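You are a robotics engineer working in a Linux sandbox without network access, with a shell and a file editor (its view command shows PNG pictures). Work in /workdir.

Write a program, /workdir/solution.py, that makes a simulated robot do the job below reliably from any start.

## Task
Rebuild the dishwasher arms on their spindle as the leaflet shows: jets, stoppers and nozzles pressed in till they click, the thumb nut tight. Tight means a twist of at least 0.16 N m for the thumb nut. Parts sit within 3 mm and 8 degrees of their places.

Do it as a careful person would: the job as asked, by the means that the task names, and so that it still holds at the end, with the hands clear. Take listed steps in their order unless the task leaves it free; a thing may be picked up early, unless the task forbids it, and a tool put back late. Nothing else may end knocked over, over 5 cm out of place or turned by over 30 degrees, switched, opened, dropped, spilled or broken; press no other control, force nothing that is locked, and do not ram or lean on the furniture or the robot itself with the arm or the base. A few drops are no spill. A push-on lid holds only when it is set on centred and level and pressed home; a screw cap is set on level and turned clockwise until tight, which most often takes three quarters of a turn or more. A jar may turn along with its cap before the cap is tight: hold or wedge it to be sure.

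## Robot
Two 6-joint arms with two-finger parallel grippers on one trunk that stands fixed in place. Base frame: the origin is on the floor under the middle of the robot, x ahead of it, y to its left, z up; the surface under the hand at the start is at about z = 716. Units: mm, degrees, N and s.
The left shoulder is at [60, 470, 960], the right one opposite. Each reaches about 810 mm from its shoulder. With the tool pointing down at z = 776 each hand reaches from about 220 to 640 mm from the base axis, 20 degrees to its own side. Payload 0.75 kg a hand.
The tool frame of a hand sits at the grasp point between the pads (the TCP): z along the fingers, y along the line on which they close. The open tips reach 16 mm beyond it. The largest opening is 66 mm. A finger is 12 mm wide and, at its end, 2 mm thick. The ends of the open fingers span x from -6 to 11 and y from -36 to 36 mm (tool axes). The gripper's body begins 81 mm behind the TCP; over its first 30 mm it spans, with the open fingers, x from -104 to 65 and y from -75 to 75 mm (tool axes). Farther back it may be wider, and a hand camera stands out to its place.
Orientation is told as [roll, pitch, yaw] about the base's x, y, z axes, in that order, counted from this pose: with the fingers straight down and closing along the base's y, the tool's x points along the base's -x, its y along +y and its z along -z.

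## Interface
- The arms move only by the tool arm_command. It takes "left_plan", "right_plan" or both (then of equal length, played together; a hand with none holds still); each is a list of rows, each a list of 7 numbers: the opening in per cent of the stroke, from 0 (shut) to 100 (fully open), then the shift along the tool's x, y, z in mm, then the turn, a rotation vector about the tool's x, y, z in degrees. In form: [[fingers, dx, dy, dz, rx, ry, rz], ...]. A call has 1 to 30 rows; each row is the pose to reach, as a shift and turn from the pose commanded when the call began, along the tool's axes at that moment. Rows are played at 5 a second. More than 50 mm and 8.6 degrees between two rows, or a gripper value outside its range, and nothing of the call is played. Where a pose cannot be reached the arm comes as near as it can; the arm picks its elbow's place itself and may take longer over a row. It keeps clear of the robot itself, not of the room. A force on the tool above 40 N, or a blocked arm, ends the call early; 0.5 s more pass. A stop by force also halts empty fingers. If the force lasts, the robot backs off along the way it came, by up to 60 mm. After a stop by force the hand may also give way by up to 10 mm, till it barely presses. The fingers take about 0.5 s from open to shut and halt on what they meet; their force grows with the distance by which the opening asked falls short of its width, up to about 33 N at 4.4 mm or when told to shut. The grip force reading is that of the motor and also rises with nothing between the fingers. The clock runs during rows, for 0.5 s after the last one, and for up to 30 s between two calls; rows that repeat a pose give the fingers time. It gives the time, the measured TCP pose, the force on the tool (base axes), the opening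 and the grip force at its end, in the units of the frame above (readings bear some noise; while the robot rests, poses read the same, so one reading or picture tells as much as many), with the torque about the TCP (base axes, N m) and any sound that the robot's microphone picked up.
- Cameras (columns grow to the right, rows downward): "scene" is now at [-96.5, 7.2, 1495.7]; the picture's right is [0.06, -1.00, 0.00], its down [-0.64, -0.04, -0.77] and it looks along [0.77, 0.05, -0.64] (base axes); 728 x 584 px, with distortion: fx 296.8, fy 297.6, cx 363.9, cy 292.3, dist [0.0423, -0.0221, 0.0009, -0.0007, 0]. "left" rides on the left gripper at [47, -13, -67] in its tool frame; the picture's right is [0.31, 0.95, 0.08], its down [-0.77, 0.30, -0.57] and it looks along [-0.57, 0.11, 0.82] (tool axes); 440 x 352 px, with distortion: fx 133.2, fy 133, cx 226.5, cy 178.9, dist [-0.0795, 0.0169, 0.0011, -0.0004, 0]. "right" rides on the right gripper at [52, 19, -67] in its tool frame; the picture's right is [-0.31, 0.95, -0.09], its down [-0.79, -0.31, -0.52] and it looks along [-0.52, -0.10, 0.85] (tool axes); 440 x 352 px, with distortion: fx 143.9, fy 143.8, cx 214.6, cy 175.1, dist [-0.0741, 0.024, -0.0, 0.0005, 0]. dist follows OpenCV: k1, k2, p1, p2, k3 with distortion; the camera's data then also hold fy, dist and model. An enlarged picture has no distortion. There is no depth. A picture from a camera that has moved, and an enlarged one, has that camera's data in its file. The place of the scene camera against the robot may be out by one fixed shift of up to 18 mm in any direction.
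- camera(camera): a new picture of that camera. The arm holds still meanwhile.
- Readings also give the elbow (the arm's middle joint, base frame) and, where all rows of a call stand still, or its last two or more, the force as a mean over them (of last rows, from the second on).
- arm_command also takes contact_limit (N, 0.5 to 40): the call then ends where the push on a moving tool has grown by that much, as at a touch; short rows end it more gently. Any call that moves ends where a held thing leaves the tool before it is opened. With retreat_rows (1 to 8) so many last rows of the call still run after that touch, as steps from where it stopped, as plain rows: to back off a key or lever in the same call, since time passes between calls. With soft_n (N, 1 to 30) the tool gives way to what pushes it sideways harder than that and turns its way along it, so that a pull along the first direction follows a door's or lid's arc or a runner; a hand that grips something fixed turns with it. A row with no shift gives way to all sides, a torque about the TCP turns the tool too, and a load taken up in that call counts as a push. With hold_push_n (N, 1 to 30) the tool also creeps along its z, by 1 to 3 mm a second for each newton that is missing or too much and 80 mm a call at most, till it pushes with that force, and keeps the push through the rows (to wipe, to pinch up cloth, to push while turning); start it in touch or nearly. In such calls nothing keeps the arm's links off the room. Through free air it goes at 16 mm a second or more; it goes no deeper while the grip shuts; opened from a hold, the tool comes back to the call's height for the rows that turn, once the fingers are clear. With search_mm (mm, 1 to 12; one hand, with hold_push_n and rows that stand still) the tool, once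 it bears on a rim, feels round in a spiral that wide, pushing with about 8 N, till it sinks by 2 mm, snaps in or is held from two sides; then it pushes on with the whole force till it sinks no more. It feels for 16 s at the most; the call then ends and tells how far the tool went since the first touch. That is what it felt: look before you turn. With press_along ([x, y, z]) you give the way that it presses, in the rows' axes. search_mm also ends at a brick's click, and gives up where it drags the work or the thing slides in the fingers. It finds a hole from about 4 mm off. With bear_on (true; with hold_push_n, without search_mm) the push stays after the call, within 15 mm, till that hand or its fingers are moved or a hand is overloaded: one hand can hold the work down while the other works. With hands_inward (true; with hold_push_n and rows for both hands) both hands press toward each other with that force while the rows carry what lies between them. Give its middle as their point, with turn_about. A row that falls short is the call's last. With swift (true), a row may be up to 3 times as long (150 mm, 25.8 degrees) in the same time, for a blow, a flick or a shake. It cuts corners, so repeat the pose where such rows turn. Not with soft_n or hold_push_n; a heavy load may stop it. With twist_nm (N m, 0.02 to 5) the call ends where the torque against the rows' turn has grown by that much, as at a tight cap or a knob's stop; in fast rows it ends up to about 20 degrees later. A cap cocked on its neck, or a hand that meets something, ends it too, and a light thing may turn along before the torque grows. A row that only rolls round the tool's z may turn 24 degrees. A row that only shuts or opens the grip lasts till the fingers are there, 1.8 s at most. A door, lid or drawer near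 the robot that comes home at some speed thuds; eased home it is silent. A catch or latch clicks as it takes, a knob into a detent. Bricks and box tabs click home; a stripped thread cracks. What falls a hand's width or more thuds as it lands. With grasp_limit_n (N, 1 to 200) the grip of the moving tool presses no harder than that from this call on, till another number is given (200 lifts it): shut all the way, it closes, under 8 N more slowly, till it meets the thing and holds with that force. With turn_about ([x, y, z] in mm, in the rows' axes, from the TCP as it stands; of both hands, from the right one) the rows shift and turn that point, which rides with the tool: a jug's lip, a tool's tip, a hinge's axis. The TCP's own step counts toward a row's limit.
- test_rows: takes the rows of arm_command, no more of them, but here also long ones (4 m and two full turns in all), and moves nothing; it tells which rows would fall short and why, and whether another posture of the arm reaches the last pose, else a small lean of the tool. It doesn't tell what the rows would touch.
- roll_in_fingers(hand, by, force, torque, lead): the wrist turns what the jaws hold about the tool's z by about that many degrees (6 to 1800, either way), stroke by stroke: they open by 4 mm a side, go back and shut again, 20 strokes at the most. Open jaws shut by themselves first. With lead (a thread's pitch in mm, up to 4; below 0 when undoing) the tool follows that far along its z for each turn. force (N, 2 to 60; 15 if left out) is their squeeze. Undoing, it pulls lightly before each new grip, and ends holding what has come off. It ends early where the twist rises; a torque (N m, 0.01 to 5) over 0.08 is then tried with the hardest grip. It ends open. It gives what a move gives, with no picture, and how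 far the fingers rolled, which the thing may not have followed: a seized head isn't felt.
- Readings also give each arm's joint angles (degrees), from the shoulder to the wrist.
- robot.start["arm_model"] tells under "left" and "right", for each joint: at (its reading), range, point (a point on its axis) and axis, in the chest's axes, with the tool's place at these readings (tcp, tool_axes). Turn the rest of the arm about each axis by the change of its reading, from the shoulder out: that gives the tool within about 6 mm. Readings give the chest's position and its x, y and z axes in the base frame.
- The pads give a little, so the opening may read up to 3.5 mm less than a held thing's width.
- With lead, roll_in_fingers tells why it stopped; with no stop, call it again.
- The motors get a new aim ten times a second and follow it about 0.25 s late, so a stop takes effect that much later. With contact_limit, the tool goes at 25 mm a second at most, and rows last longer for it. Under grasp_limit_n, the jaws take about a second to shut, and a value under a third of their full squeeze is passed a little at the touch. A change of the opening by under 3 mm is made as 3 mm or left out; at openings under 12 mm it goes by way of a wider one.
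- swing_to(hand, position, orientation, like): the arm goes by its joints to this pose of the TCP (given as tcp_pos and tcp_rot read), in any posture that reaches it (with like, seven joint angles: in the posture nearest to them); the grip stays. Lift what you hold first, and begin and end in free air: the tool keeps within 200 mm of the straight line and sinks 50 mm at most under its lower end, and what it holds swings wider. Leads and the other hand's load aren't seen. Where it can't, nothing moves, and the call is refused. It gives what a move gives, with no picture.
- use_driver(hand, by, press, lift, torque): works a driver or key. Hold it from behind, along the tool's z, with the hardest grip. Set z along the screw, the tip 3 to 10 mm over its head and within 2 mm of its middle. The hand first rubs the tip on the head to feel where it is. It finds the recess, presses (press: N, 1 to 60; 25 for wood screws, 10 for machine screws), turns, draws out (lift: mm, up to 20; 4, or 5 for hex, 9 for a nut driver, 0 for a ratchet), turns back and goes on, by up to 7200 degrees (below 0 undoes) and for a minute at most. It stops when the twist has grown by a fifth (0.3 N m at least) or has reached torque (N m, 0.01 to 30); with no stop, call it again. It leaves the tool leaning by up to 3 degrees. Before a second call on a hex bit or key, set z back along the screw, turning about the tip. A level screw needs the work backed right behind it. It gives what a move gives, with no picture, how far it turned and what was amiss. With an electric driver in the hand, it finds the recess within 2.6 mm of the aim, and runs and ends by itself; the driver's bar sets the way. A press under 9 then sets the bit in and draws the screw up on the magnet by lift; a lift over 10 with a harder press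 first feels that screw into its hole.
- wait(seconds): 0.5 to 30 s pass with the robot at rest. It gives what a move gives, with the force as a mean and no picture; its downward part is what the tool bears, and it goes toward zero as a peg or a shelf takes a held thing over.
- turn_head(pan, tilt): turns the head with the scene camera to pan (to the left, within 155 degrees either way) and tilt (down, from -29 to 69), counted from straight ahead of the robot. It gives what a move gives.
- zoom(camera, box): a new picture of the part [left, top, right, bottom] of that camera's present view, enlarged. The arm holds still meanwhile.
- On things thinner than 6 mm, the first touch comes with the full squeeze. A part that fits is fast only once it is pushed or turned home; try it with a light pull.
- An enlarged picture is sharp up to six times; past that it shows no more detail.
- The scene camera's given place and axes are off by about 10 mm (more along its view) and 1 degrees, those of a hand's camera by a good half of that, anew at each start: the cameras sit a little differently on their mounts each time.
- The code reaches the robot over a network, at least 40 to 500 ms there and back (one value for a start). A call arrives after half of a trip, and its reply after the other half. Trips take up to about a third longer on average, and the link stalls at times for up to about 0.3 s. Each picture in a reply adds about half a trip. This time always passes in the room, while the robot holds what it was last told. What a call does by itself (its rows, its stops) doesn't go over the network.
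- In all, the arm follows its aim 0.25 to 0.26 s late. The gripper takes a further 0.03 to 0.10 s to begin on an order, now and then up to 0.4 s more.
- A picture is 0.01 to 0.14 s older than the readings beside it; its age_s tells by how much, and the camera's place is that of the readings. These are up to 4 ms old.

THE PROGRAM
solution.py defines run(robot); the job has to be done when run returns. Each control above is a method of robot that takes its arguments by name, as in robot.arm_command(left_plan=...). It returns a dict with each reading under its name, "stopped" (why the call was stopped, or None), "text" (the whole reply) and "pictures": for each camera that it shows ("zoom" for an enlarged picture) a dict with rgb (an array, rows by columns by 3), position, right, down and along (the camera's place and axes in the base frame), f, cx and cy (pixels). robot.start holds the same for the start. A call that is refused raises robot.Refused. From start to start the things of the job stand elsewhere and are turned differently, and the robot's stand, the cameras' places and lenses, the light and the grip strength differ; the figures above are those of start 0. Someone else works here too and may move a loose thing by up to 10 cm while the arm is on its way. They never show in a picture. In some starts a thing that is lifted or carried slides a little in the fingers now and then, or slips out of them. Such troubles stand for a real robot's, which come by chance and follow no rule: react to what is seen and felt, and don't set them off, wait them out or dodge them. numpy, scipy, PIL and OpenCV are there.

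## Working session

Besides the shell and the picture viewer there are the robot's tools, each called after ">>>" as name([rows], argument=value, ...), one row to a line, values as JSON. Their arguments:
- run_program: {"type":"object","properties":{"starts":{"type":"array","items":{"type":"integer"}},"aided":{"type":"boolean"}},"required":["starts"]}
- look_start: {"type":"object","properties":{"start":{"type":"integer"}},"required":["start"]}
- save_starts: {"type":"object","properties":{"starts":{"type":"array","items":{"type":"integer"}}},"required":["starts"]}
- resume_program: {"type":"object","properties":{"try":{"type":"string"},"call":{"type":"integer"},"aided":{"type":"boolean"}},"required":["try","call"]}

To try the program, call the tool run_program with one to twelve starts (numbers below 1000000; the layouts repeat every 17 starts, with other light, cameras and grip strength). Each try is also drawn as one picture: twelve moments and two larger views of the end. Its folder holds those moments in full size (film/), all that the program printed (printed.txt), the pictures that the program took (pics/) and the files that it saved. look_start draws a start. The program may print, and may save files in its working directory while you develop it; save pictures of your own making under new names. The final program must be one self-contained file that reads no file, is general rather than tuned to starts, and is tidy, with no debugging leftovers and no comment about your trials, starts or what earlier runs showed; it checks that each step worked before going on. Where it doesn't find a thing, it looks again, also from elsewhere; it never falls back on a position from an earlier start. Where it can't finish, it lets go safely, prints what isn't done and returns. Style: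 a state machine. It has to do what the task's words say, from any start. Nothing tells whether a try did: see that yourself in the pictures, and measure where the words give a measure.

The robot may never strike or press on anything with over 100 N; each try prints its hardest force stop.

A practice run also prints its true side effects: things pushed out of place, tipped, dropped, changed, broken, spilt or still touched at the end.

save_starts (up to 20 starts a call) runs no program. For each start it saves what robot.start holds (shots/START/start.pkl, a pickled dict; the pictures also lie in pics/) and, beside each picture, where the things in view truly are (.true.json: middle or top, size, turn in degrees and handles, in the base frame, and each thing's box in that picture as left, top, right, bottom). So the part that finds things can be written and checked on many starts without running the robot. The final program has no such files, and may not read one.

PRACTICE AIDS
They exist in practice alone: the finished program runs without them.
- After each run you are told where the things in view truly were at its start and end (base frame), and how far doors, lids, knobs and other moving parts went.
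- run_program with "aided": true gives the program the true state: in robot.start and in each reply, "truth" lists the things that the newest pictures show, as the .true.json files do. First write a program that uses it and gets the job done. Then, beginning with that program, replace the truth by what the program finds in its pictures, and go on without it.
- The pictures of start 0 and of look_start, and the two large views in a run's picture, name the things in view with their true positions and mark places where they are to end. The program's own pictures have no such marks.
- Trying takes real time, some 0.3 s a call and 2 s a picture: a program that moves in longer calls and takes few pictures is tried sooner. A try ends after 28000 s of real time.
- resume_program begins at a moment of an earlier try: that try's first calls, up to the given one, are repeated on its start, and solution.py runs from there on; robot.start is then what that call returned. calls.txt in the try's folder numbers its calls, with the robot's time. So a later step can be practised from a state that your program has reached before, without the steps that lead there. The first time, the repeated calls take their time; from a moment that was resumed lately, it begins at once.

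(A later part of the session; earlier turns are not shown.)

>>> run_program(starts=[0], aided=true)

```text
start 0: the program ran to its end; ended at 211 s after 256 calls; force stops 0; side effects: none; picture: runs/006_start0/film.png
truly, at the start (base frame, mm): thrust washer middle [644.0, 125.0, 719.0], turned -57.0 degrees; wash arm middle [578.0, -95.0, 729.0], turned -99.0 degrees; spacer bush middle [511.0, 129.0, 724.0], turned -75.0 degrees; rinse arm middle [655.0, -119.0, 726.0], turned -96.0 degrees; wash jet middle [449.0, -437.0, 733.0], turned -52.0 degrees; wash jet middle [468.0, -397.0, 733.0], turned 75.0 degrees; wash jet middle [409.0, -418.0, 733.0], turned 62.0 degrees; wash jet middle [432.0, 196.0, 733.0], turned -122.0 degrees; wash jet middle [459.0, 139.0, 733.0], turned -38.0 degrees; wash jet middle [474.0, 181.0, 733.0], turned -157.0 degrees; clean-out stopper middle [375.0, 170.0, 733.0], turned 126.0 degrees; clean-out stopper middle [389.0, 211.0, 733.0], turned -65.0 degrees; rinse nozzle middle [368.0, -398.0, 733.0], turned 20.0 degrees; rinse nozzle middle [387.0, -359.0, 733.0], turned -50.0 degrees; rinse nozzle middle [417.0, 155.0, 733.0], turned -90.0 degrees; rinse nozzle middle [427.0, -378.0, 733.0], turned -61.0 degrees
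truly, at the end (base frame, mm): thrust washer middle [644.0, 125.0, 719.0], turned -57.0 degrees; wash arm middle [578.0, -95.0, 729.0], turned -99.0 degrees; spacer bush middle [511.0, 129.0, 724.0], turned -75.0 degrees; rinse arm middle [655.0, -119.0, 726.0], turned -96.0 degrees; wash jet middle [449.0, -437.0, 733.0], turned -52.0 degrees; wash jet middle [468.0, -397.0, 733.0], turned 75.0 degrees; wash jet middle [409.0, -418.0, 733.0], turned 62.0 degrees; wash jet middle [432.0, 196.0, 733.0], turned -122.0 degrees; wash jet middle [459.0, 139.0, 733.0], turned -38.0 degrees; wash jet middle [474.0, 181.0, 733.0], turned -157.0 degrees; clean-out stopper middle [375.0, 170.0, 733.0], turned 126.0 degrees; clean-out stopper middle [389.0, 211.0, 733.0], turned -65.0 degrees; rinse nozzle middle [368.0, -398.0, 733.0], turned 20.0 degrees; rinse nozzle middle [387.0, -359.0, 733.0], turned -50.0 degrees; rinse nozzle middle [417.0, 155.0, 733.0], turned -90.0 degrees; rinse nozzle middle [427.0, -378.0, 733.0], turned -61.0 degrees
unreachable right [ 418. -398.  800.]
unreachable left [424. 175. 800.]
[]
```

```bash
cd /workdir; d=$(ls -d runs/* | tail -1); ls -la $d
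```

```text
total 76140
drwxr-xr-x 4 agent agent     4096 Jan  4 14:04 .
drwxr-xr-x 8 agent agent     4096 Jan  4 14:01 ..
-rw-r--r-- 1 agent agent     4794 Jan  1  1970 calls.txt
drwxr-xr-x 2 agent agent     4096 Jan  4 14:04 film
-rw-r--r-- 1 agent agent  1056643 Jan  1  1970 film.png
-rw-r--r-- 1 agent agent 76861589 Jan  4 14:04 log.pkl
drwxr-xr-x 2 agent agent    12288 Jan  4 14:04 pics
-rw-r--r-- 1 agent agent       75 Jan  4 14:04 printed.txt
-rw-r--r-- 1 agent agent     5685 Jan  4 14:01 solution.py
```

```bash
cd /workdir; df -h . | tail -1; cat > dev/u.py <<'EOF'
import numpy as np, cv2
from PIL import Image
np.set_printoptions(suppress=True,linewidth=200,precision=2)
def mont(ims,n=3,out='/workdir/pics/m.png',labels=None,size=None):
    H,W=ims[0].shape[:2] if size is None else size[::-1]
    M=np.zeros((H*((len(ims)+n-1)//n),W*n,3),np.uint8)
    for i,im in enumerate(ims):
        im=cv2.resize(np.ascontiguousarray(im),(W,H),interpolation=cv2.INTER_AREA)
        if labels is not None: cv2.putText(im,str(labels[i]),(3,12),0,.45,(255,0,255),1)
        M[(i//n)*H:(i//n+1)*H,(i%n)*W:(i%n+1)*W]=im
    Image.fromarray(M).save(out)
EOF
python3 - <<'EOF'
import sys;sys.path.insert(0,'dev')
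from u import *
import pickle
st,log,shots=pickle.load(open('runs/006_start0/log.pkl','rb'))
I=[i for i,s in enumerate(shots) if s['tag']=='poseZ']
print([(i,shots[i]['h'][0],*log[shots[i]['i']]['p'].astype(int).tolist()) for i in I])
J=[34,36,40,42,44,46,54,56,58,62]+[i for i in I if shots[i]['h']=='left'][8:14]
mont([shots[i]['pic']['rgb'] for i in J],4,labels=J)
EOF
```

```text
/dev/vda        252G  1.5G   80G   2% /
[(20, 'r', 418, -398, 790), (22, 'r', 418, -398, 800), (24, 'r', 418, -398, 800), (26, 'r', 418, -398, 800), (28, 'r', 418, -398, 800), (30, 'r', 418, -398, 800), (32, 'r', 418, -398, 800), (34, 'r', 530, -340, 770), (36, 'r', 530, -340, 770), (38, 'r', 520, -340, 880), (40, 'r', 475, -135, 880), (42, 'r', 475, -135, 865), (44, 'r', 475, -135, 870), (46, 'r', 475, -135, 870), (48, 'r', 475, -135, 870), (50, 'r', 475, -135, 870), (52, 'r', 550, -220, 870), (54, 'r', 550, -220, 800), (56, 'r', 600, -220, 800), (58, 'r', 550, -220, 880), (60, 'r', 570, -100, 880), (62, 'r', 520, -30, 880), (64, 'r', 530, -10, 810), (66, 'r', 450, -50, 880), (68, 'r', 400, 100, 880), (70, 'r', 400, 120, 820), (72, 'r', 400, 100, 900), (74, 'r', 400, -300, 900), (121, 'l', 424, 175, 850), (123, 'l', 424, 175, 790), (125, 'l', 424, 175, 800), (127, 'l', 424, 175, 800), (129, 'l', 424, 175, 800), (131, 'l', 424, 175, 800), (133, 'l', 424, 175, 800), (135, 'l', 424, 175, 800), (137, 'l', 511, 129, 780), (139, 'l', 511, 129, 780), (141, 'l', 560, 310, 790), (143, 'l', 565, 310, 765), (145, 'l', 540, 250, 800), (147, 'l', 630, 125, 790), (149, 'l', 590, 40, 800), (151, 'l', 540, 20, 880), (153, 'l', 460, -110, 880), (155, 'l', 440, -80, 880), (157, 'l', 400, 100, 900)]
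```

View /workdir/pics/m.png

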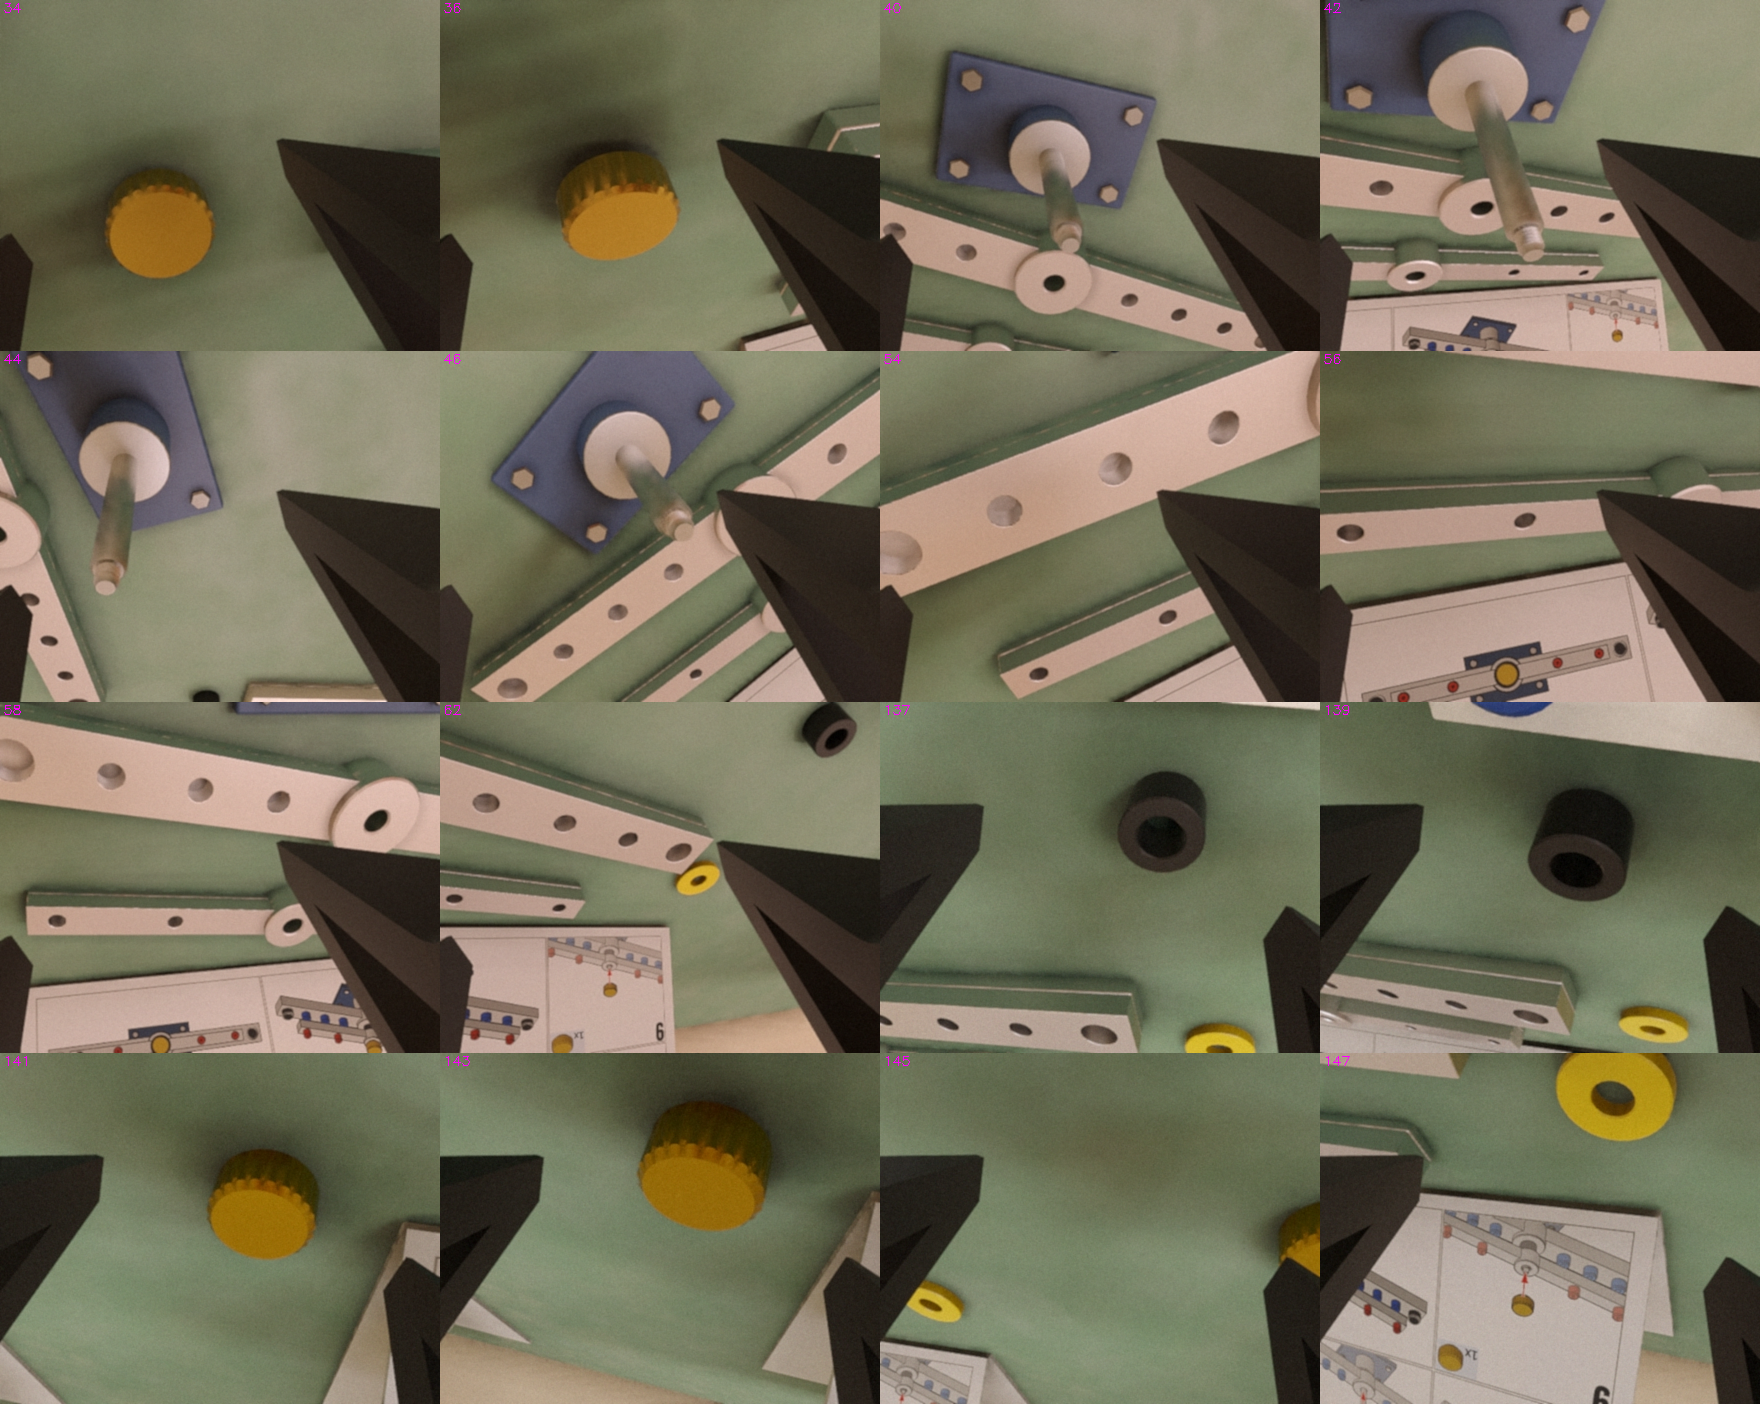

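```bash
mkdir -p /workdir/src; cd /workdir; cat > src/a_geom.py <<'EOF'
import itertools
from collections import namedtuple

import cv2
import numpy as np
from scipy.spatial.transform import Rotation

# ---------------------------------------------------------------- geometry

DEG = np.pi / 180
UP = np.array([0.0, 0.0, 1.0])
FINGERS_DOWN = np.diag([-1.0, 1.0, -1.0])


def turn(vector):
    """Rotation matrix of a rotation vector."""
    return cv2.Rodrigues(np.asarray(vector, float))[0]


def turn_vector(matrix):
    return Rotation.from_matrix(matrix).as_rotvec()


def frame(origin=(0, 0, 0), axes=None):
    pose = np.eye(4)
    pose[:3, 3] = origin
    if axes is not None:
        pose[:3, :3] = axes
    return pose


def flat(x, y, z=0.0, yaw=0.0):
    """Pose of an upright thing."""
    return frame((x, y, z), turn(UP * yaw))


def inverse(pose):
    return frame(-pose[:3, :3].T @ pose[:3, 3], pose[:3, :3].T)


def apply(pose, points):
    return np.asarray(points, float) @ pose[:3, :3].T + pose[:3, 3]


def nudged(pose, step):
    """The pose shifted by step[:3] and turned by step[3:] about its own origin."""
    return frame(pose[:3, 3] + step[:3], turn(step[3:]) @ pose[:3, :3])


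def shifted(pose, shift):
    return frame(pose[:3, 3] + shift, pose[:3, :3])


def gap(pose, other):
    """The step that nudges other onto pose."""
    return np.r_[pose[:3, 3] - other[:3, 3], turn_vector(pose[:3, :3] @ other[:3, :3].T)]


def heading(vector):
    return np.arctan2(vector[1], vector[0])


def yaw_of(pose):
    return heading(pose[:3, 0])


def wrapped(angle, period=2 * np.pi):
    return (angle + period / 2) % period - period / 2


def length(vector):
    return float(np.linalg.norm(vector))


def unit(vectors):
    return vectors / np.maximum(np.linalg.norm(vectors, axis=-1, keepdims=True), 1e-9)


EOF
cat > src/b_solids.py <<'EOF'
# ---------------------------------------------------------------- solids and their outlines

# For each paint, the mix of red, green and blue that is higher inside an outline than outside.
BRIGHT, BLACK, BLUE, RED, YELLOW, NAVY = range(6)
PAINT_MIX = np.array([[.5, 0, .5], [-.4, -.5, -.3], [-.8, 0, .6], [.6, -.8, 0], [.8, 0, -.8], [-.3, -1, 1]], np.float32)

Outline = namedtuple('Outline', 'points tangents outward paint')


def ring(radius, spacing):
    """Outward and tangent directions round a level circle."""
    count = int(np.clip(2 * np.pi * radius / spacing, 12, 72))
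    angles = (np.arange(count) + .5) * 2 * np.pi / count
    outward = np.c_[np.cos(angles), np.sin(angles), np.zeros(count)]
    return outward, np.cross(UP, outward)


def slab_span(start, rays, low, high):
    """Where rays enter and leave the range low..high of one coordinate."""
    rays = np.where(np.abs(rays) < 1e-9, 1e-9, rays)
    first, second = (low - start) / rays, (high - start) / rays
    return np.minimum(first, second), np.maximum(first, second)


class Block:
    """A centred box, seen by the rim of its top."""

    def __init__(self, paint, long, wide, bottom, top):
        self.paint = paint
        self.low, self.high = np.array([-long / 2, -wide / 2, bottom]), np.array([long / 2, wide / 2, top])

    def outline(self, eye, spacing):
        parts = []
        for axis, side in itertools.product((0, 1), (-1, 1)):
            along, outward = np.eye(3)[axis], side * np.eye(3)[1 - axis]
            half = self.high[axis] - 1.5
            steps = np.linspace(-half, half, int(np.clip(2 * half / spacing, 3, 130)))
            points = outward * self.high[1 - axis] + UP * self.high[2] + steps[:, None] * along
            parts.append((points, np.tile(along, (len(steps), 1)), np.tile(outward, (len(steps), 1))))
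        return parts

    def hides(self, eye, rays, grow):
        spans = [slab_span(eye[i], rays[:, i], self.low[i] - grow, self.high[i] + grow) for i in range(3)]
        return np.max([s[0] for s in spans], 0), np.min([s[1] for s in spans], 0)


class Post:
    """An upright cylinder that only hides what is behind it."""

    def __init__(self, paint, diameter, bottom, top, x=0.0, y=0.0):
        self.paint, self.radius, self.bottom, self.top = paint, diameter / 2, bottom, top
        self.centre = np.array([x, y, 0.0])

    def outline(self, eye, spacing):
        return []

    def hides(self, eye, rays, grow):
        offset = (eye - self.centre)[:2]
        a = (rays[:, :2] ** 2).sum(1) + 1e-9
        b = rays[:, :2] @ offset
        square = b * b - a * (offset @ offset - (self.radius + grow) ** 2)
        root = np.where(square > 0, np.sqrt(np.abs(square)), -1.0)
        enter, leave = slab_span(eye[2], rays[:, 2], self.bottom - grow, self.top + grow)
        return np.maximum(enter, (-b - root) / a), np.minimum(leave, (-b + root) / a)


class Disc(Post):
    """A cylinder with mirroring sides, seen by the rim of its top."""

    def outline(self, eye, spacing):
        outward, tangents = ring(self.radius, spacing)
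        return [(self.centre + outward * self.radius + UP * self.top, tangents, outward)]


class Drum(Post):
    """A painted cylinder with bevelled ends, seen by its silhouette."""

    def __init__(self, paint, diameter, bottom, top, bevels=(0.0, 0.0)):
        super().__init__(paint, diameter, bottom, top)
        self.bevels = bevels

    def outline(self, eye, spacing):
        outward, tangents = ring(self.radius, spacing)
        (lower, upper), r = self.bevels, self.radius
        corners = [(r - lower, self.bottom), (r, self.bottom + lower), (r, self.top - upper), (r - upper, self.top)]
        faces = [(0, -1), (1, -1), (1, 0), (1, 1), (0, 1)]
        parts = []
        for (radius, z), before, after in zip(corners, faces, faces[1:]):
            points = outward * radius + UP * z
            normals = [outward * side + UP * rise for side, rise in (before, after)]
            facing = [((eye - points) * normal).sum(1) > 0 for normal in normals]
            edge = facing[0] != facing[1]
            parts.append((points[edge], tangents[edge], unit(normals[0] + normals[1])[edge]))
        away = length(eye[:2])
        if away > 1.5 * r:
            low, high = self.bottom + lower, self.top - upper
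            count = int(np.clip((high - low) * away / length(eye) / spacing, 1, 12))
            heights = low + (np.arange(count) + .5) / count * (high - low)
            for side in (-1, 1):
                normal = turn(UP * (heading(eye) + side * np.arccos(r / away)))[:, 0]
                parts.append((normal * r + heights[:, None] * UP, np.tile(UP, (count, 1)), np.tile(normal, (count, 1))))
        return parts


class Hole:
    """The mouth of a bore in a top face."""

    def __init__(self, paint, diameter, z, x=0.0):
        self.paint, self.radius, self.centre = paint, diameter / 2, np.array([x, 0.0, z])

    def outline(self, eye, spacing):
        if eye[2] <= self.centre[2]:
            return []
        outward, tangents = ring(self.radius, spacing)
        return [(self.centre + outward * self.radius, tangents, -outward)]

    def hides(self, eye, rays, grow):
        return None


EOF
cat > dev/off.py <<'EOF'
# offline measurement of dimensions and true camera poses
import sys,pickle;sys.path.insert(0,'/workdir/dev')
from u import *
exec(open('/workdir/src/a_geom.py').read());exec(open('/workdir/src/b_solids.py').read())
DIM=dict(pl=110,pw=70,ph=8,bx=43,by=24,bd=10.5,bz=12,bossd=40,bossz=36,tipd=6,tipz=112,
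 wl=380,ww=34,wh=20,whub=48,whz=26,wbore=13,w1=55,w2=95,w3=135,w4=174,wd=11,wsd=16,
 rl=310,rw=20,rh=14,rhub=36,rhz=20,rbore=13,r1=75,r2=140,rd=9,
 tl=124,tw=80,th=16,jd=18,sd=23,nd=15,jb=1,pz=28,
 wad=34,wah=6,wab=13,bud=24,buh=16,n1d=33,n1h=15,n1t=29,n2d=33,n2h=15,n2t=29)
def shapes(d):
    g=type('o',(),d)
    return dict(
     plate=[Block(NAVY,g.pl,g.pw,0,g.ph),Disc(BRIGHT,g.bossd,g.ph,g.bossz),Post(0,14,g.bossz,g.tipz-8),Disc(BRIGHT,g.tipd,g.bossz,g.tipz)]+[Disc(BRIGHT,g.bd,g.ph,g.bz,a*g.bx,b*g.by) for a in(-1,1) for b in(-1,1)],
     wash=[Block(BRIGHT,g.wl,g.ww,0,g.wh),Disc(BRIGHT,g.whub,0,g.whz),Hole(BRIGHT,g.wbore,g.whz)]+[Hole(BRIGHT,dd,g.wh,s*x) for s in(-1,1) for x,dd in((g.w1,g.wd),(g.w2,g.wd),(g.w3,g.wd),(g.w4,g.wsd))],
     rinse=[Block(BRIGHT,g.rl,g.rw,0,g.rh),Disc(BRIGHT,g.rhub,0,g.rhz),Hole(BRIGHT,g.rbore,g.rhz)]+[Hole(BRIGHT,g.rd,g.rh,s*x) for s in(-1,1) for x in(g.r1,g.r2)],
     tray=[Block(BRIGHT,g.tl,g.tw,0,g.th)],
     jet=[Drum(BLUE,g.jd,g.th,g.pz,(0,g.jb))],stopper=[Drum(BLACK,g.sd,g.th,g.pz,(0,g.jb))],nozzle=[Drum(RED,g.nd,g.th,g.pz,(0,g.jb))],
     washer=[Drum(YELLOW,g.wad,0,g.wah),Hole(YELLOW,g.wab,g.wah)],bush=[Drum(BLACK,g.bud,0,g.buh)],
     nut1=[Drum(YELLOW,g.n1d,0,g.n1h,(1,1.5)),Disc(BRIGHT,g.n1t,0,g.n1h)],nut2=[Drum(YELLOW,g.n2d,0,g.n2h,(1,1.5)),Disc(BRIGHT,g.n2t,0,g.n2h)])
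class Cam:
    def __init__(s,pic):
        s.f,s.c=pic['f'],np.array([pic['cx'],pic['cy']]);s.rgb=pic['rgb']
        s.T=frame(pic['position'],Rotation.from_matrix(np.c_[pic['right'],pic['down'],pic['along']]).as_matrix());s.T0=s.T.copy()
        s.img=cv2.GaussianBlur(s.rgb.astype(np.float32),(0,0),.8);s.mask=np.zeros(s.rgb.shape[:2],np.uint8)
    def proj(s,P):
        q=apply(inverse(s.T),P);return q[:,:2]/np.maximum(q[:,2:],1)*s.f+s.c,q
def samples(cam,objs,SH,sp=None,px=5):
    out=[];sps=[]
    for k,(kind,T) in enumerate(objs):
        eye=apply(inverse(T),cam.T[:3,3]);s_=px*length(eye)/cam.f if sp is None else sp[k];sps.append(s_)
        for s in SH[kind]:
            for P,Tn,N in s.outline(eye,s_):
                out.append(np.c_[apply(T,P),Tn@T[:3,:3].T,N@T[:3,:3].T,np.full(len(P),s.paint),np.full(len(P),k)])
    return np.vstack(out),sps
def visible(cam,objs,SH,S):
    uv,q=cam.proj(S[:,:3]);H,W=cam.mask.shape
    ok=(q[:,2]>20)&(uv[:,0]>3)&(uv[:,0]<W-4)&(uv[:,1]>3)&(uv[:,1]<H-4)&(q[:,2]/cam.f<1.5)
    i=np.flatnonzero(ok);ok[i]&=cam.mask[uv[i,1].astype(int),uv[i,0].astype(int)]==0
    i=np.flatnonzero(ok)
    for kind,T in objs:
        Ti=inverse(T);eye=apply(Ti,cam.T[:3,3]);rays=apply(Ti,S[i,:3])-eye
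        for s in SH[kind]:
            r=s.hides(eye,rays,-.3-max(getattr(s,'bevels',[0])))
            if r is None: continue
            ok[i]&=~((r[0]<r[1])&(r[0]<1)&(r[1]>0))
            r=s.hides(eye,rays,.7)
            ok[i]&=~((r[0]<r[1])&(r[1]<1)&(r[1]>0))
    return ok
def normals(cam,S):
    uv,q=cam.proj(S[:,:3]);t=unit(cam.proj(S[:,:3]+.01*S[:,3:6])[0]-uv);n=np.c_[-t[:,1],t[:,0]]
    n*=np.sign(((cam.proj(S[:,:3]+.01*S[:,6:9])[0]-uv)*n).sum(1))[:,None]
    g=np.c_[n,-(n*q[:,:2]).sum(1)/q[:,2]]*(cam.f/q[:,2:])@cam.T[:3,:3].T
    return uv,n,g
def search(cam,uv,n,paint,rng):
    st=np.arange(-rng-1,rng+1.01,.5);X=(uv[:,None]+st[None,:,None]*n[:,None]).astype(np.float32)
    prof=np.einsum('ijk,ik->ij',cv2.remap(cam.img,X[...,0],X[...,1],cv2.INTER_CUBIC,borderMode=cv2.BORDER_REPLICATE),PAINT_MIX[paint])
    d=prof[:,:-2]-prof[:,2:];c=d[:,1:-1];pk=(c>=d[:,:-2])&(c>d[:,2:])&(c>3)
    sc=np.where(pk,np.sqrt(np.abs(c))*np.exp(-.5*(st[2:-2]/rng)**2),0);j=sc.argmax(1);r=np.arange(len(j))
    a,b,e=d[r,j],d[r,j+1],d[r,j+2]
    return st[2:-2][j]+.25*(a-e)/np.minimum(a-2*b+e,-1e-6),np.where(sc[r,j]>0,b,0)
def gshift(cam,uv,n,paint,R):
    im=cv2.GaussianBlur(cam.img,(0,0),2);gx=cv2.Sobel(im,-1,1,0)/8;gy=cv2.Sobel(im,-1,0,1)/8
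    gx=gx@PAINT_MIX.T;gy=gy@PAINT_MIX.T;m=np.sqrt(gx**2+gy**2+9);gx/=m;gy/=m
    ds=np.array([(a,b) for a in range(-R,R+1,2) for b in range(-R,R+1,2)]);H,W=cam.mask.shape
    X=np.round(uv).astype(int)[None]+ds[:,None];ins=(X[...,0]>=0)&(X[...,0]<W)&(X[...,1]>=0)&(X[...,1]<H)
    x=X[...,0].clip(0,W-1);y=X[...,1].clip(0,H-1)
    v=-(gx[y,x,paint]*n[:,0]+gy[y,x,paint]*n[:,1])*ins*(cam.mask[y,x]==0)
    return ds[(np.maximum(v,0)**3).sum(1).argmax()]
def fitcam(cam,objs,SH,R=50):
    if R:
        S,_=samples(cam,objs,SH);S=S[visible(cam,objs,SH,S)]
        if len(S)<20:return 0,0,0
        uv,n,g=normals(cam,S);d=gshift(cam,uv,n,S[:,9].astype(int),R)
        m=uv.mean(0);a=unit(np.r_[(m-cam.c)/cam.f,1]);b=unit(np.r_[(m+d-cam.c)/cam.f,1])
        cam.T=nudged(cam.T,np.r_[0,0,0,cam.T[:3,:3]@np.cross(b,a)])
    for rng in ((14,10,8,6,4,3,2,2) if R else (3,2)):
        S,_=samples(cam,objs,SH);S=S[visible(cam,objs,SH,S)]
        if len(S)<20:return 0,0,0
        uv,n,g=normals(cam,S);e,st=search(cam,uv,n,S[:,9].astype(int),rng)
        J=-np.c_[g,np.cross(S[:,:3]-cam.T[:3,3],g)];x=np.zeros(6)
        for it in range(8):
            w=np.minimum(st/10,1)/(1+((e-J@x)/max(.4,rng*.6**(it+1)))**2)
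            x=np.linalg.solve(J.T@(J*w[:,None])+np.diag([.1]*3+[1000]*3),J.T@(w*e))
        cam.T=nudged(cam.T,x)
    r=e-J@x;inl=(st>0)&(abs(r)<1)
    return len(S),inl.mean(),r[inl].std()
def draw(cam,objs,SH,k=2):
    S,_=samples(cam,objs,SH);S=S[visible(cam,objs,SH,S)];im=cv2.resize(cam.rgb,None,fx=k,fy=k,interpolation=cv2.INTER_CUBIC)
    if len(S)==0:return im
    uv,n,g=normals(cam,S);e,st=search(cam,uv,n,S[:,9].astype(int),2)
    for p,a,b in zip(uv,e,st): cv2.circle(im,tuple(((p+.5)*k*16-8).astype(int)),16,(0,255,0) if b>0 and abs(a)<1 else (255,0,0),-1,cv2.LINE_AA,4)
    return im
def fingermask(rgb):
    m=(rgb.astype(int)[...,1]<62).astype(np.uint8);m=cv2.morphologyEx(m,cv2.MORPH_OPEN,np.ones((3,3)))
    n,l,s,c=cv2.connectedComponentsWithStats(m);o=np.zeros_like(m)
    for i in range(1,n):
        if s[i,4]>1500: cv2.fillConvexPoly(o,cv2.convexHull(np.argwhere(l==i)[:,::-1].astype(np.int32)),1)
    return cv2.dilate(o,np.ones((9,9)))
EOF
cat > dev/off1.py <<'EOF'
from off import *
st,log,shots=pickle.load(open('/workdir/runs/006_start0/log.pkl','rb'))
N={'thrust washer':'washer','wash arm':'wash','rinse arm':'rinse','spacer bush':'bush','wash jet':'jet','clean-out stopper':'stopper','rinse nozzle':'nozzle'}
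objs=[[N[t['name']],flat(*t['centre'][:2],716,t['yaw']*DEG)] for t in st['truth']]
objs+=[['plate',flat(496,-121,716,-88*DEG)],['tray',flat(424.3,175.3,716,-20*DEG)],['tray',flat(418,-397.8,716,-25.4*DEG)],['nut1',flat(541,-346,716)],['nut2',flat(577,314,716)]]
SH=shapes(DIM);cams=[]
masks={}
for h in('left','right'):
    for tg,ts in(('M',('pose','ramp','rnd')),('Z',('poseZ',))):
        ims=np.array([s['pic']['rgb'] for s in shots if s['h']==h and s['tag']==ts[0]])
        for t in ts:masks[h,t]=fingermask(np.median(ims,0))
for i,s in enumerate(shots):
    if s['tag'].startswith('finger'):continue
    c=Cam(s['pic']);c.i=i;c.h=s['h'];c.tag=s['tag'];c.log=log[s['i']]
    if s['h']!='scene':c.mask=masks[s['h'],s['tag']]
    if s['tag']=='poseZ': c.T=cams[-1].T.copy();c.q=fitcam(c,objs,SH,6)
    else: c.q=fitcam(c,objs,SH)
    cams.append(c)
print([(c.i,c.q[0],round(float(c.q[1]),2)) for c in cams])
pickle.dump((objs,cams),open('/tmp/off1.pkl','wb'))
sel=[c for c in cams if c.i in(0,19,39,43,122,150)]
mont([draw(c,objs,SH) for c in sel],3,size=(640,510),labels=[c.i for c in sel])
EOF
cd dev; time python3 off1.py
```

```text
[(0, 908, 0.78), (1, 609, 0.63), (2, 385, 0.71), (3, 623, 0.87), (19, 219, 0.58), (20, 310, 0.65), (21, 222, 0.67), (22, 315, 0.6), (23, 210, 0.63), (24, 307, 0.55), (25, 274, 0.65), (26, 228, 0.66), (27, 210, 0.68), (28, 243, 0.67), (29, 195, 0.75), (30, 227, 0.71), (31, 222, 0.64), (32, 310, 0.64), (33, 102, 0.62), (34, 111, 0.52), (35, 103, 0.51), (36, 140, 0.53), (37, 240, 0.28), (38, 165, 0.67), (39, 451, 0.85), (40, 456, 0.8), (41, 457, 0.72), (42, 492, 0.7), (43, 364, 0.81), (44, 297, 0.84), (45, 466, 0.88), (46, 471, 0.82), (47, 422, 0.77), (48, 321, 0.75), (49, 380, 0.79), (50, 481, 0.68), (51, 440, 0.88), (52, 316, 0.82), (53, 352, 0.82), (54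, 258, 0.8), (55, 302, 0.86), (56, 158, 0.92), (57, 422, 0.82), (58, 393, 0.84), (59, 443, 0.84), (60, 353, 0.77), (61, 410, 0.71), (62, 315, 0.85), (63, 331, 0.39), (64, 250, 0.39), (65, 398, 0.79), (66, 340, 0.69), (67, 217, 0.72), (68, 251, 0.64), (69, 208, 0.68), (70, 379, 0.6), (71, 217, 0.71), (72, 270, 0.59), (73, 328, 0.34), (74, 171, 0.32), (75, 208, 0.66), (76, 204, 0.66), (77, 204, 0.66), (78, 204, 0.64), (79, 206, 0.67), (80, 207, 0.65), (81, 211, 0.67), (82, 214, 0.65), (83, 214, 0.65), (84, 214, 0.66), (85, 204, 0.69), (86, 199, 0.7), (87, 201, 0.68), (88, 208, 0.68), (89, 216, 0.67), (90, 213, 0.65), (91, 217, 0.65), (92, 214, 0.67), (93, 217, 0.66), (94, 210, 0.67), (95, 185, 0.71), (96, 217, 0.64), (97, 215, 0.67), (98, 210, 0.66), (99, 215, 0.65), (100, 212, 0.65), (101, 213, 0.66), (102, 211, 0.66), (103, 217, 0.67), (104, 217, 0.67), (120, 339, 0.76), (121, 259, 0.75), (122, 405, 0.71), (123, 302, 0.72), (124, 307, 0.79), (125, 459, 0.69), (126, 227, 0.67), (127, 320, 0.67), (128, 216, 0.67), (129, 249, 0.63), (130, 215, 0.66), (131, 227, 0.64), (132, 192, 0.7), (133, 225, 0.64), (134, 383, 0.77), (135, 336, 0.71), (136, 314, 0.59), (137, 196, 0.78), (138, 305, 0.6), (139, 413, 0.58), (140, 60, 0.6), (141, 115, 0.5), (142, 71, 0.45), (143, 134, 0.46), (144, 92, 0.63), (145, 53, 0.85), (146, 157, 0.75), (147, 95, 0.84), (148, 313, 0.87), (149, 228, 0.82), (150, 377, 0.84), (151, 426, 0.86), (152, 376, 0.78), (153, 353, 0.79), (154, 340, 0.78), (155, 569, 0.67), (156, 229, 0.72), (157, 230, 0.68)]
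real	0m17.043s
user	0m16.116s
sys	0m1.117s
```

View /workdir/pics/m.png

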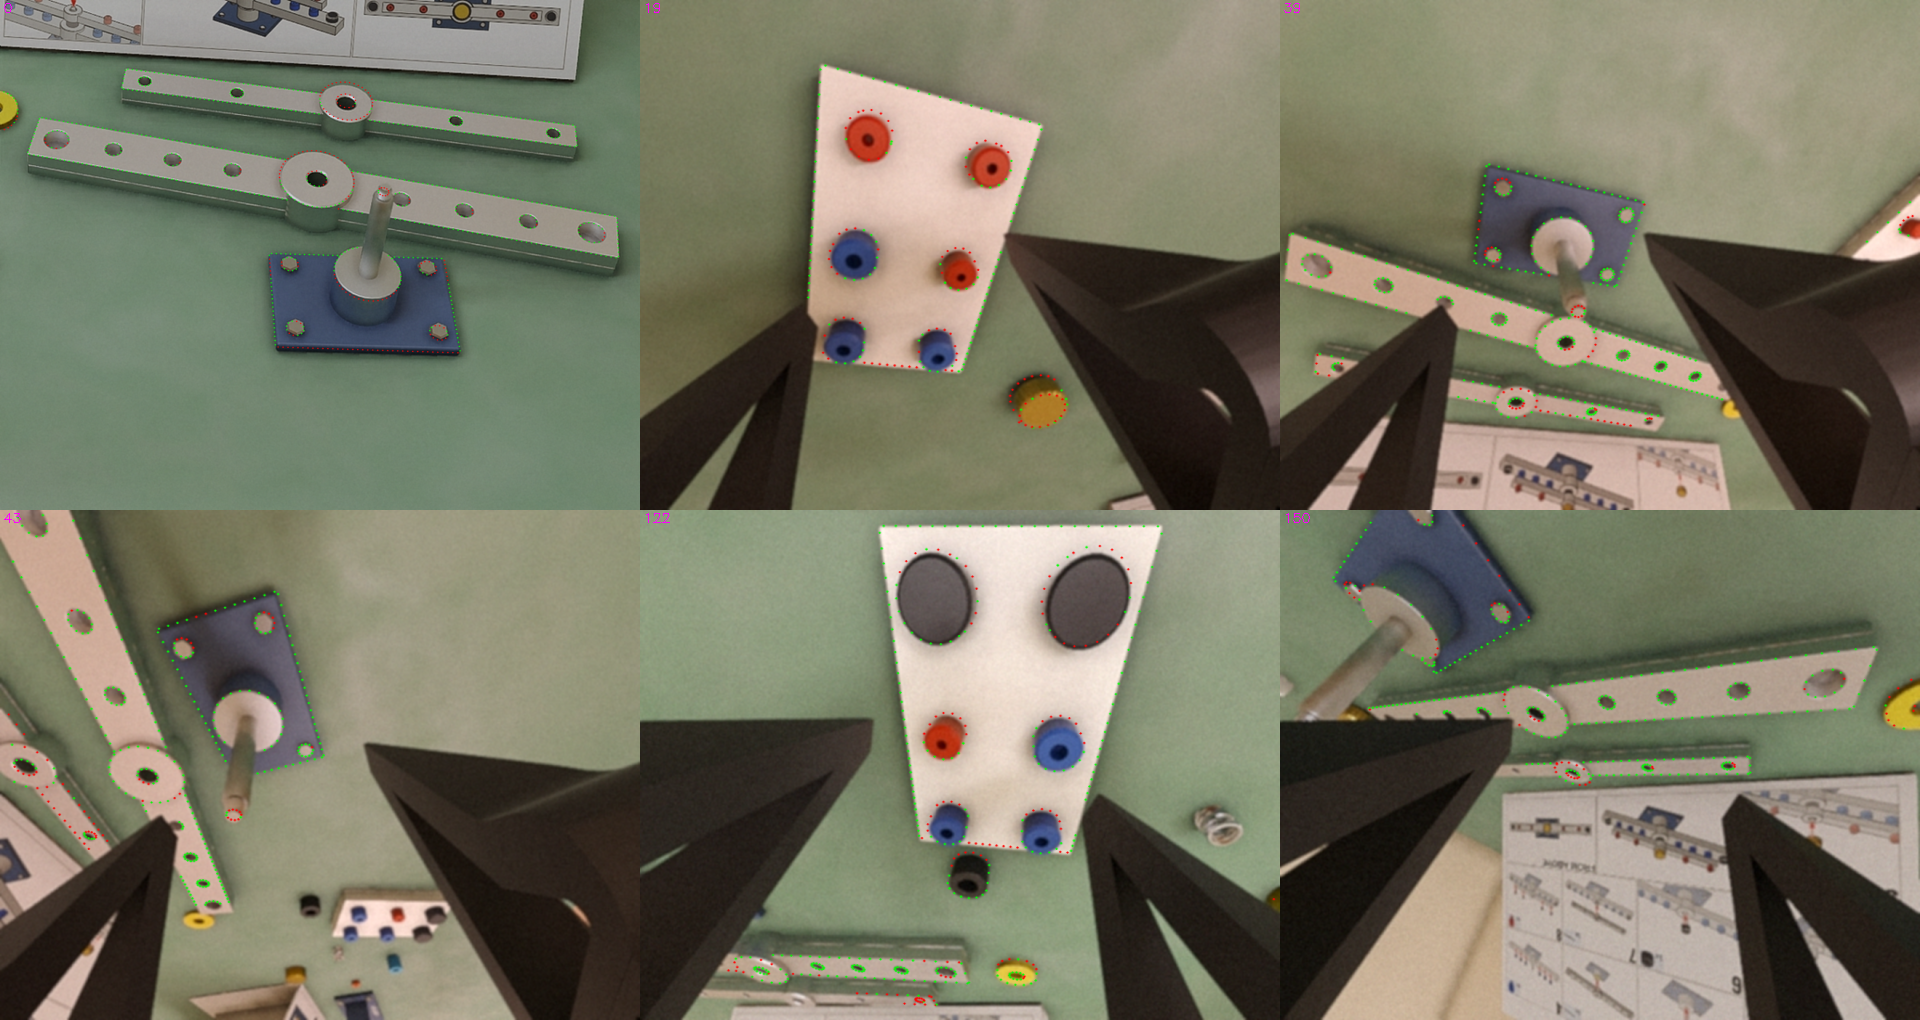

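```bash
cd /workdir/dev; sed -i 's/Drum(BLUE,g.jd,g.th,g.pz,(0,g.jb))/Drum(BLUE,g.jd,g.pb,g.pz,(0,g.jb))/; s/Drum(BLACK,g.sd,g.th,g.pz,(0,g.jb))/Drum(BLACK,g.sd,g.pb,g.pz,(0,g.jb))/; s/Drum(RED,g.nd,g.th,g.pz,(0,g.jb))/Drum(RED,g.nd,g.pb,g.pz,(0,g.jb))/; s/jb=1,pz=28/jb=1,pz=28,pb=16/' off.py
cat > off2.py <<'EOF'
from off import *
objs,cams=pickle.load(open('/tmp/off1.pkl','rb'))
truth=[T.copy() for k,T in objs]
keys=list(DIM);d=dict(DIM);nd=len(keys);no=len(objs);NB=6
bias=np.zeros(NB)
known=dict(wl=380,rl=310,pz=28,whz=26,rhz=20,wah=6,buh=16)
for it,rng in enumerate((6,5,4,4,3,3,2,2,2)):
    SH=shapes(d);SHs=[shapes({**d,k:d[k]+1e-5}) for k in keys]
    n=nd+3*no+NB;Hh=np.zeros((n,n));b=np.zeros(n);back=[];tot=[]
    for c in cams:
        if it in(3,5):c.q=fitcam(c,objs,SH,4)
        S,sp=samples(c,objs,SH);ok=visible(c,objs,SH,S);S0=S;S=S[ok]
        uv,nn,g=normals(c,S);pa=S[:,9].astype(int);e,stg=search(c,uv,nn,pa,rng);e=e-bias[pa]
        J=np.zeros((len(S),n));ob=S[:,10].astype(int);r=np.arange(len(S))
        for o in set(ob):
            kind=objs[o][0];m0=S0[:,10]==o
            for j,k in enumerate(keys):
                if all(np.allclose(np.hstack([np.ravel(v) for v in vars(a).values()]),np.hstack([np.ravel(v) for v in vars(bb).values()]),0,1e-9) for a,bb in zip(SH[kind],SHs[j][kind])) if (kind,k) not in globals().setdefault('dep',{}) else not dep[kind,k]:
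                    dep[kind,k]=False;continue
                dep[kind,k]=True
                S1,_=samples(c,[objs[o]],SHs[j],[sp[o]])
                if len(S1)==m0.sum(): J[ob==o,j]=(((S1-S0[m0])[ok[m0],:3]/1e-5).clip(-2,2)*g[ob==o]).sum(1)
        O=np.array([T[:3,3] for k,T in objs])[ob]
        J[r,nd+3*ob]=g[:,0];J[r,nd+3*ob+1]=g[:,1];J[r,nd+3*ob+2]=np.cross(S[:,:3]-O,g)[:,2]*np.array([objs[o][0] in('wash','rinse','plate','tray') for o in ob])
        J[r,nd+3*no+pa]=1
        Jc=-np.c_[g,np.cross(S[:,:3]-c.T[:3,3],g)]
        w=np.minimum(stg/10,1)/(1+(e/(rng*.3))**2)*.2
        A=np.linalg.inv(Jc.T@(Jc*w[:,None])+np.diag([.01]*3+[100]*3));B=J.T@(Jc*w[:,None]);bc=Jc.T@(w*e);c.cov=A
        Hh+=J.T@(J*w[:,None])-B@A@B.T;b+=J.T@(w*e)-B@A@bc;back.append((A,B,bc));tot.append(((stg>0)&(abs(e)<1)).mean())
    for j,k in enumerate(keys):
        W=30 if k in known else .1;Hh[j,j]+=W;b[j]+=W*(known.get(k,d[k])-d[k])
    for o in range(no):
        W=(3 if o<16 else .001);x=gap(truth[o],objs[o][1])
        for a in range(2):Hh[nd+3*o+a,nd+3*o+a]+=W;b[nd+3*o+a]+=W*x[a]
        Hh[nd+3*o+2,nd+3*o+2]+=10
    Hh[-NB:,-NB:]+=np.eye(NB)
    x=np.linalg.solve(Hh,b)
    for j,k in enumerate(keys):d[k]+=x[j]
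    for o in range(no):objs[o][1]=nudged(objs[o][1],np.r_[x[nd+3*o:nd+3*o+2],0,0,0,x[nd+3*o+2]])
    bias+=x[-NB:]
    for c,(A,B,bc) in zip(cams,back):c.T=nudged(c.T,A@(bc-B.T@x))
    print(it,np.mean(tot).round(3),np.sort(tot)[:5])
print({k:round(float(v),2) for k,v in d.items()},bias)
for o in range(no):print(objs[o][0],objs[o][1][:2,3],(objs[o][1]-truth[o])[:2,3],round(yaw_of(objs[o][1])/DEG,1),end='; ')
pickle.dump((objs,cams,d),open('/tmp/off2.pkl','wb'))
EOF
time python3 off2.py
```

```text
0 0.679 [0.26 0.32 0.33 0.36 0.38]
1 0.883 [0.3  0.34 0.34 0.34 0.4 ]
2 0.895 [0.3  0.3  0.31 0.33 0.43]
3 0.889 [0.36 0.38 0.4  0.43 0.45]
4 0.911 [0.38 0.39 0.43 0.47 0.47]
5 0.898 [0.4  0.42 0.44 0.47 0.54]
6 0.916 [0.39 0.43 0.47 0.5  0.56]
7 0.917 [0.39 0.43 0.46 0.48 0.59]
8 0.915 [0.38 0.45 0.47 0.51 0.54]
{'pl': 109.2, 'pw': 69.67, 'ph': 6.15, 'bx': 43.01, 'by': 24.02, 'bd': 8.89, 'bz': 12.26, 'bossd': 39.28, 'bossz': 34.9, 'tipd': 5.76, 'tipz': 112.52, 'wl': 379.96, 'ww': 33.72, 'wh': 20.17, 'whub': 47.14, 'whz': 25.62, 'wbore': 13.07, 'w1': 55.02, 'w2': 95.02, 'w3': 135.08, 'w4': 174.12, 'wd': 11.81, 'wsd': 17.54, 'rl': 309.95, 'rw': 19.7, 'rh': 16.47, 'rhub': 35.57, 'rhz': 19.82, 'rbore': 12.86, 'r1': 75.03, 'r2': 140.04, 'rd': 9.03, 'tl': 125.81, 'tw': 79.84, 'th': 15.65, 'jd': 17.98, 'sd': 22.99, 'nd': 15.02, 'jb': 1.53, 'pz': 28.07, 'pb': 15.73, 'wad': 33.49, 'wah': 5.99, 'wab': 11.62, 'bud': 24.01, 'buh': 15.86, 'n1d': 30.86, 'n1h': 15.5, 'n1t': 29.42, 'n2d': 31.26, 'n2h': 14.55, 'n2t': 28.13} [ 0.43 -0.58 -0.7  -0.74 -0.23  0.9 ]
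washer [644.39 125.  ] [0.39 0.  ] -57.0; wash [577.79 -94.81] [-0.21  0.19] -98.5; bush [511.5  129.45] [0.5  0.45] -75.0; rinse [ 654.81 -118.93] [-0.19  0.07] -95.6; jet [ 449.22 -437.01] [ 0.22 -0.01] -52.0; jet [ 467.87 -397.29] [-0.13 -0.29] 75.0; jet [ 408.63 -417.81] [-0.37  0.19] 62.0; jet [431.62 196.12] [-0.38  0.12] -122.0; jet [459.39 139.44] [0.39 0.44] -38.0; jet [474.1  180.99] [ 0.1  -0.01] -157.0; stopper [374.46 169.69] [-0.54 -0.31] 126.0; stopper [389.21 211.19] [0.21 0.19] -65.0; nozzle [ 368.08 -398.62] [ 0.08 -0.62] 20.0; nozzle [ 386.79 -358.91] [-0.21  0.09] -50.0; nozzle [416.87 154.62] [-0.13 -0.38] -90.0; nozzle [ 427.29 -378.11] [ 0.29 -0.11] -61.0; plate [ 496.56 -120.5 ] [0.56 0.5 ] -87.2; tray [424.25 175.32] [-0.05  0.02] -19.6; tray [ 418.01 -398.07] [ 0.01 -0.27] -25.3; nut1 [ 542.18 -344.59] [1.18 1.41] 0.0; nut2 [572.94 312.45] [-4.06 -1.55] 0.0; 
real	0m45.817s
user	1m28.720s
sys	0m0.619s
```

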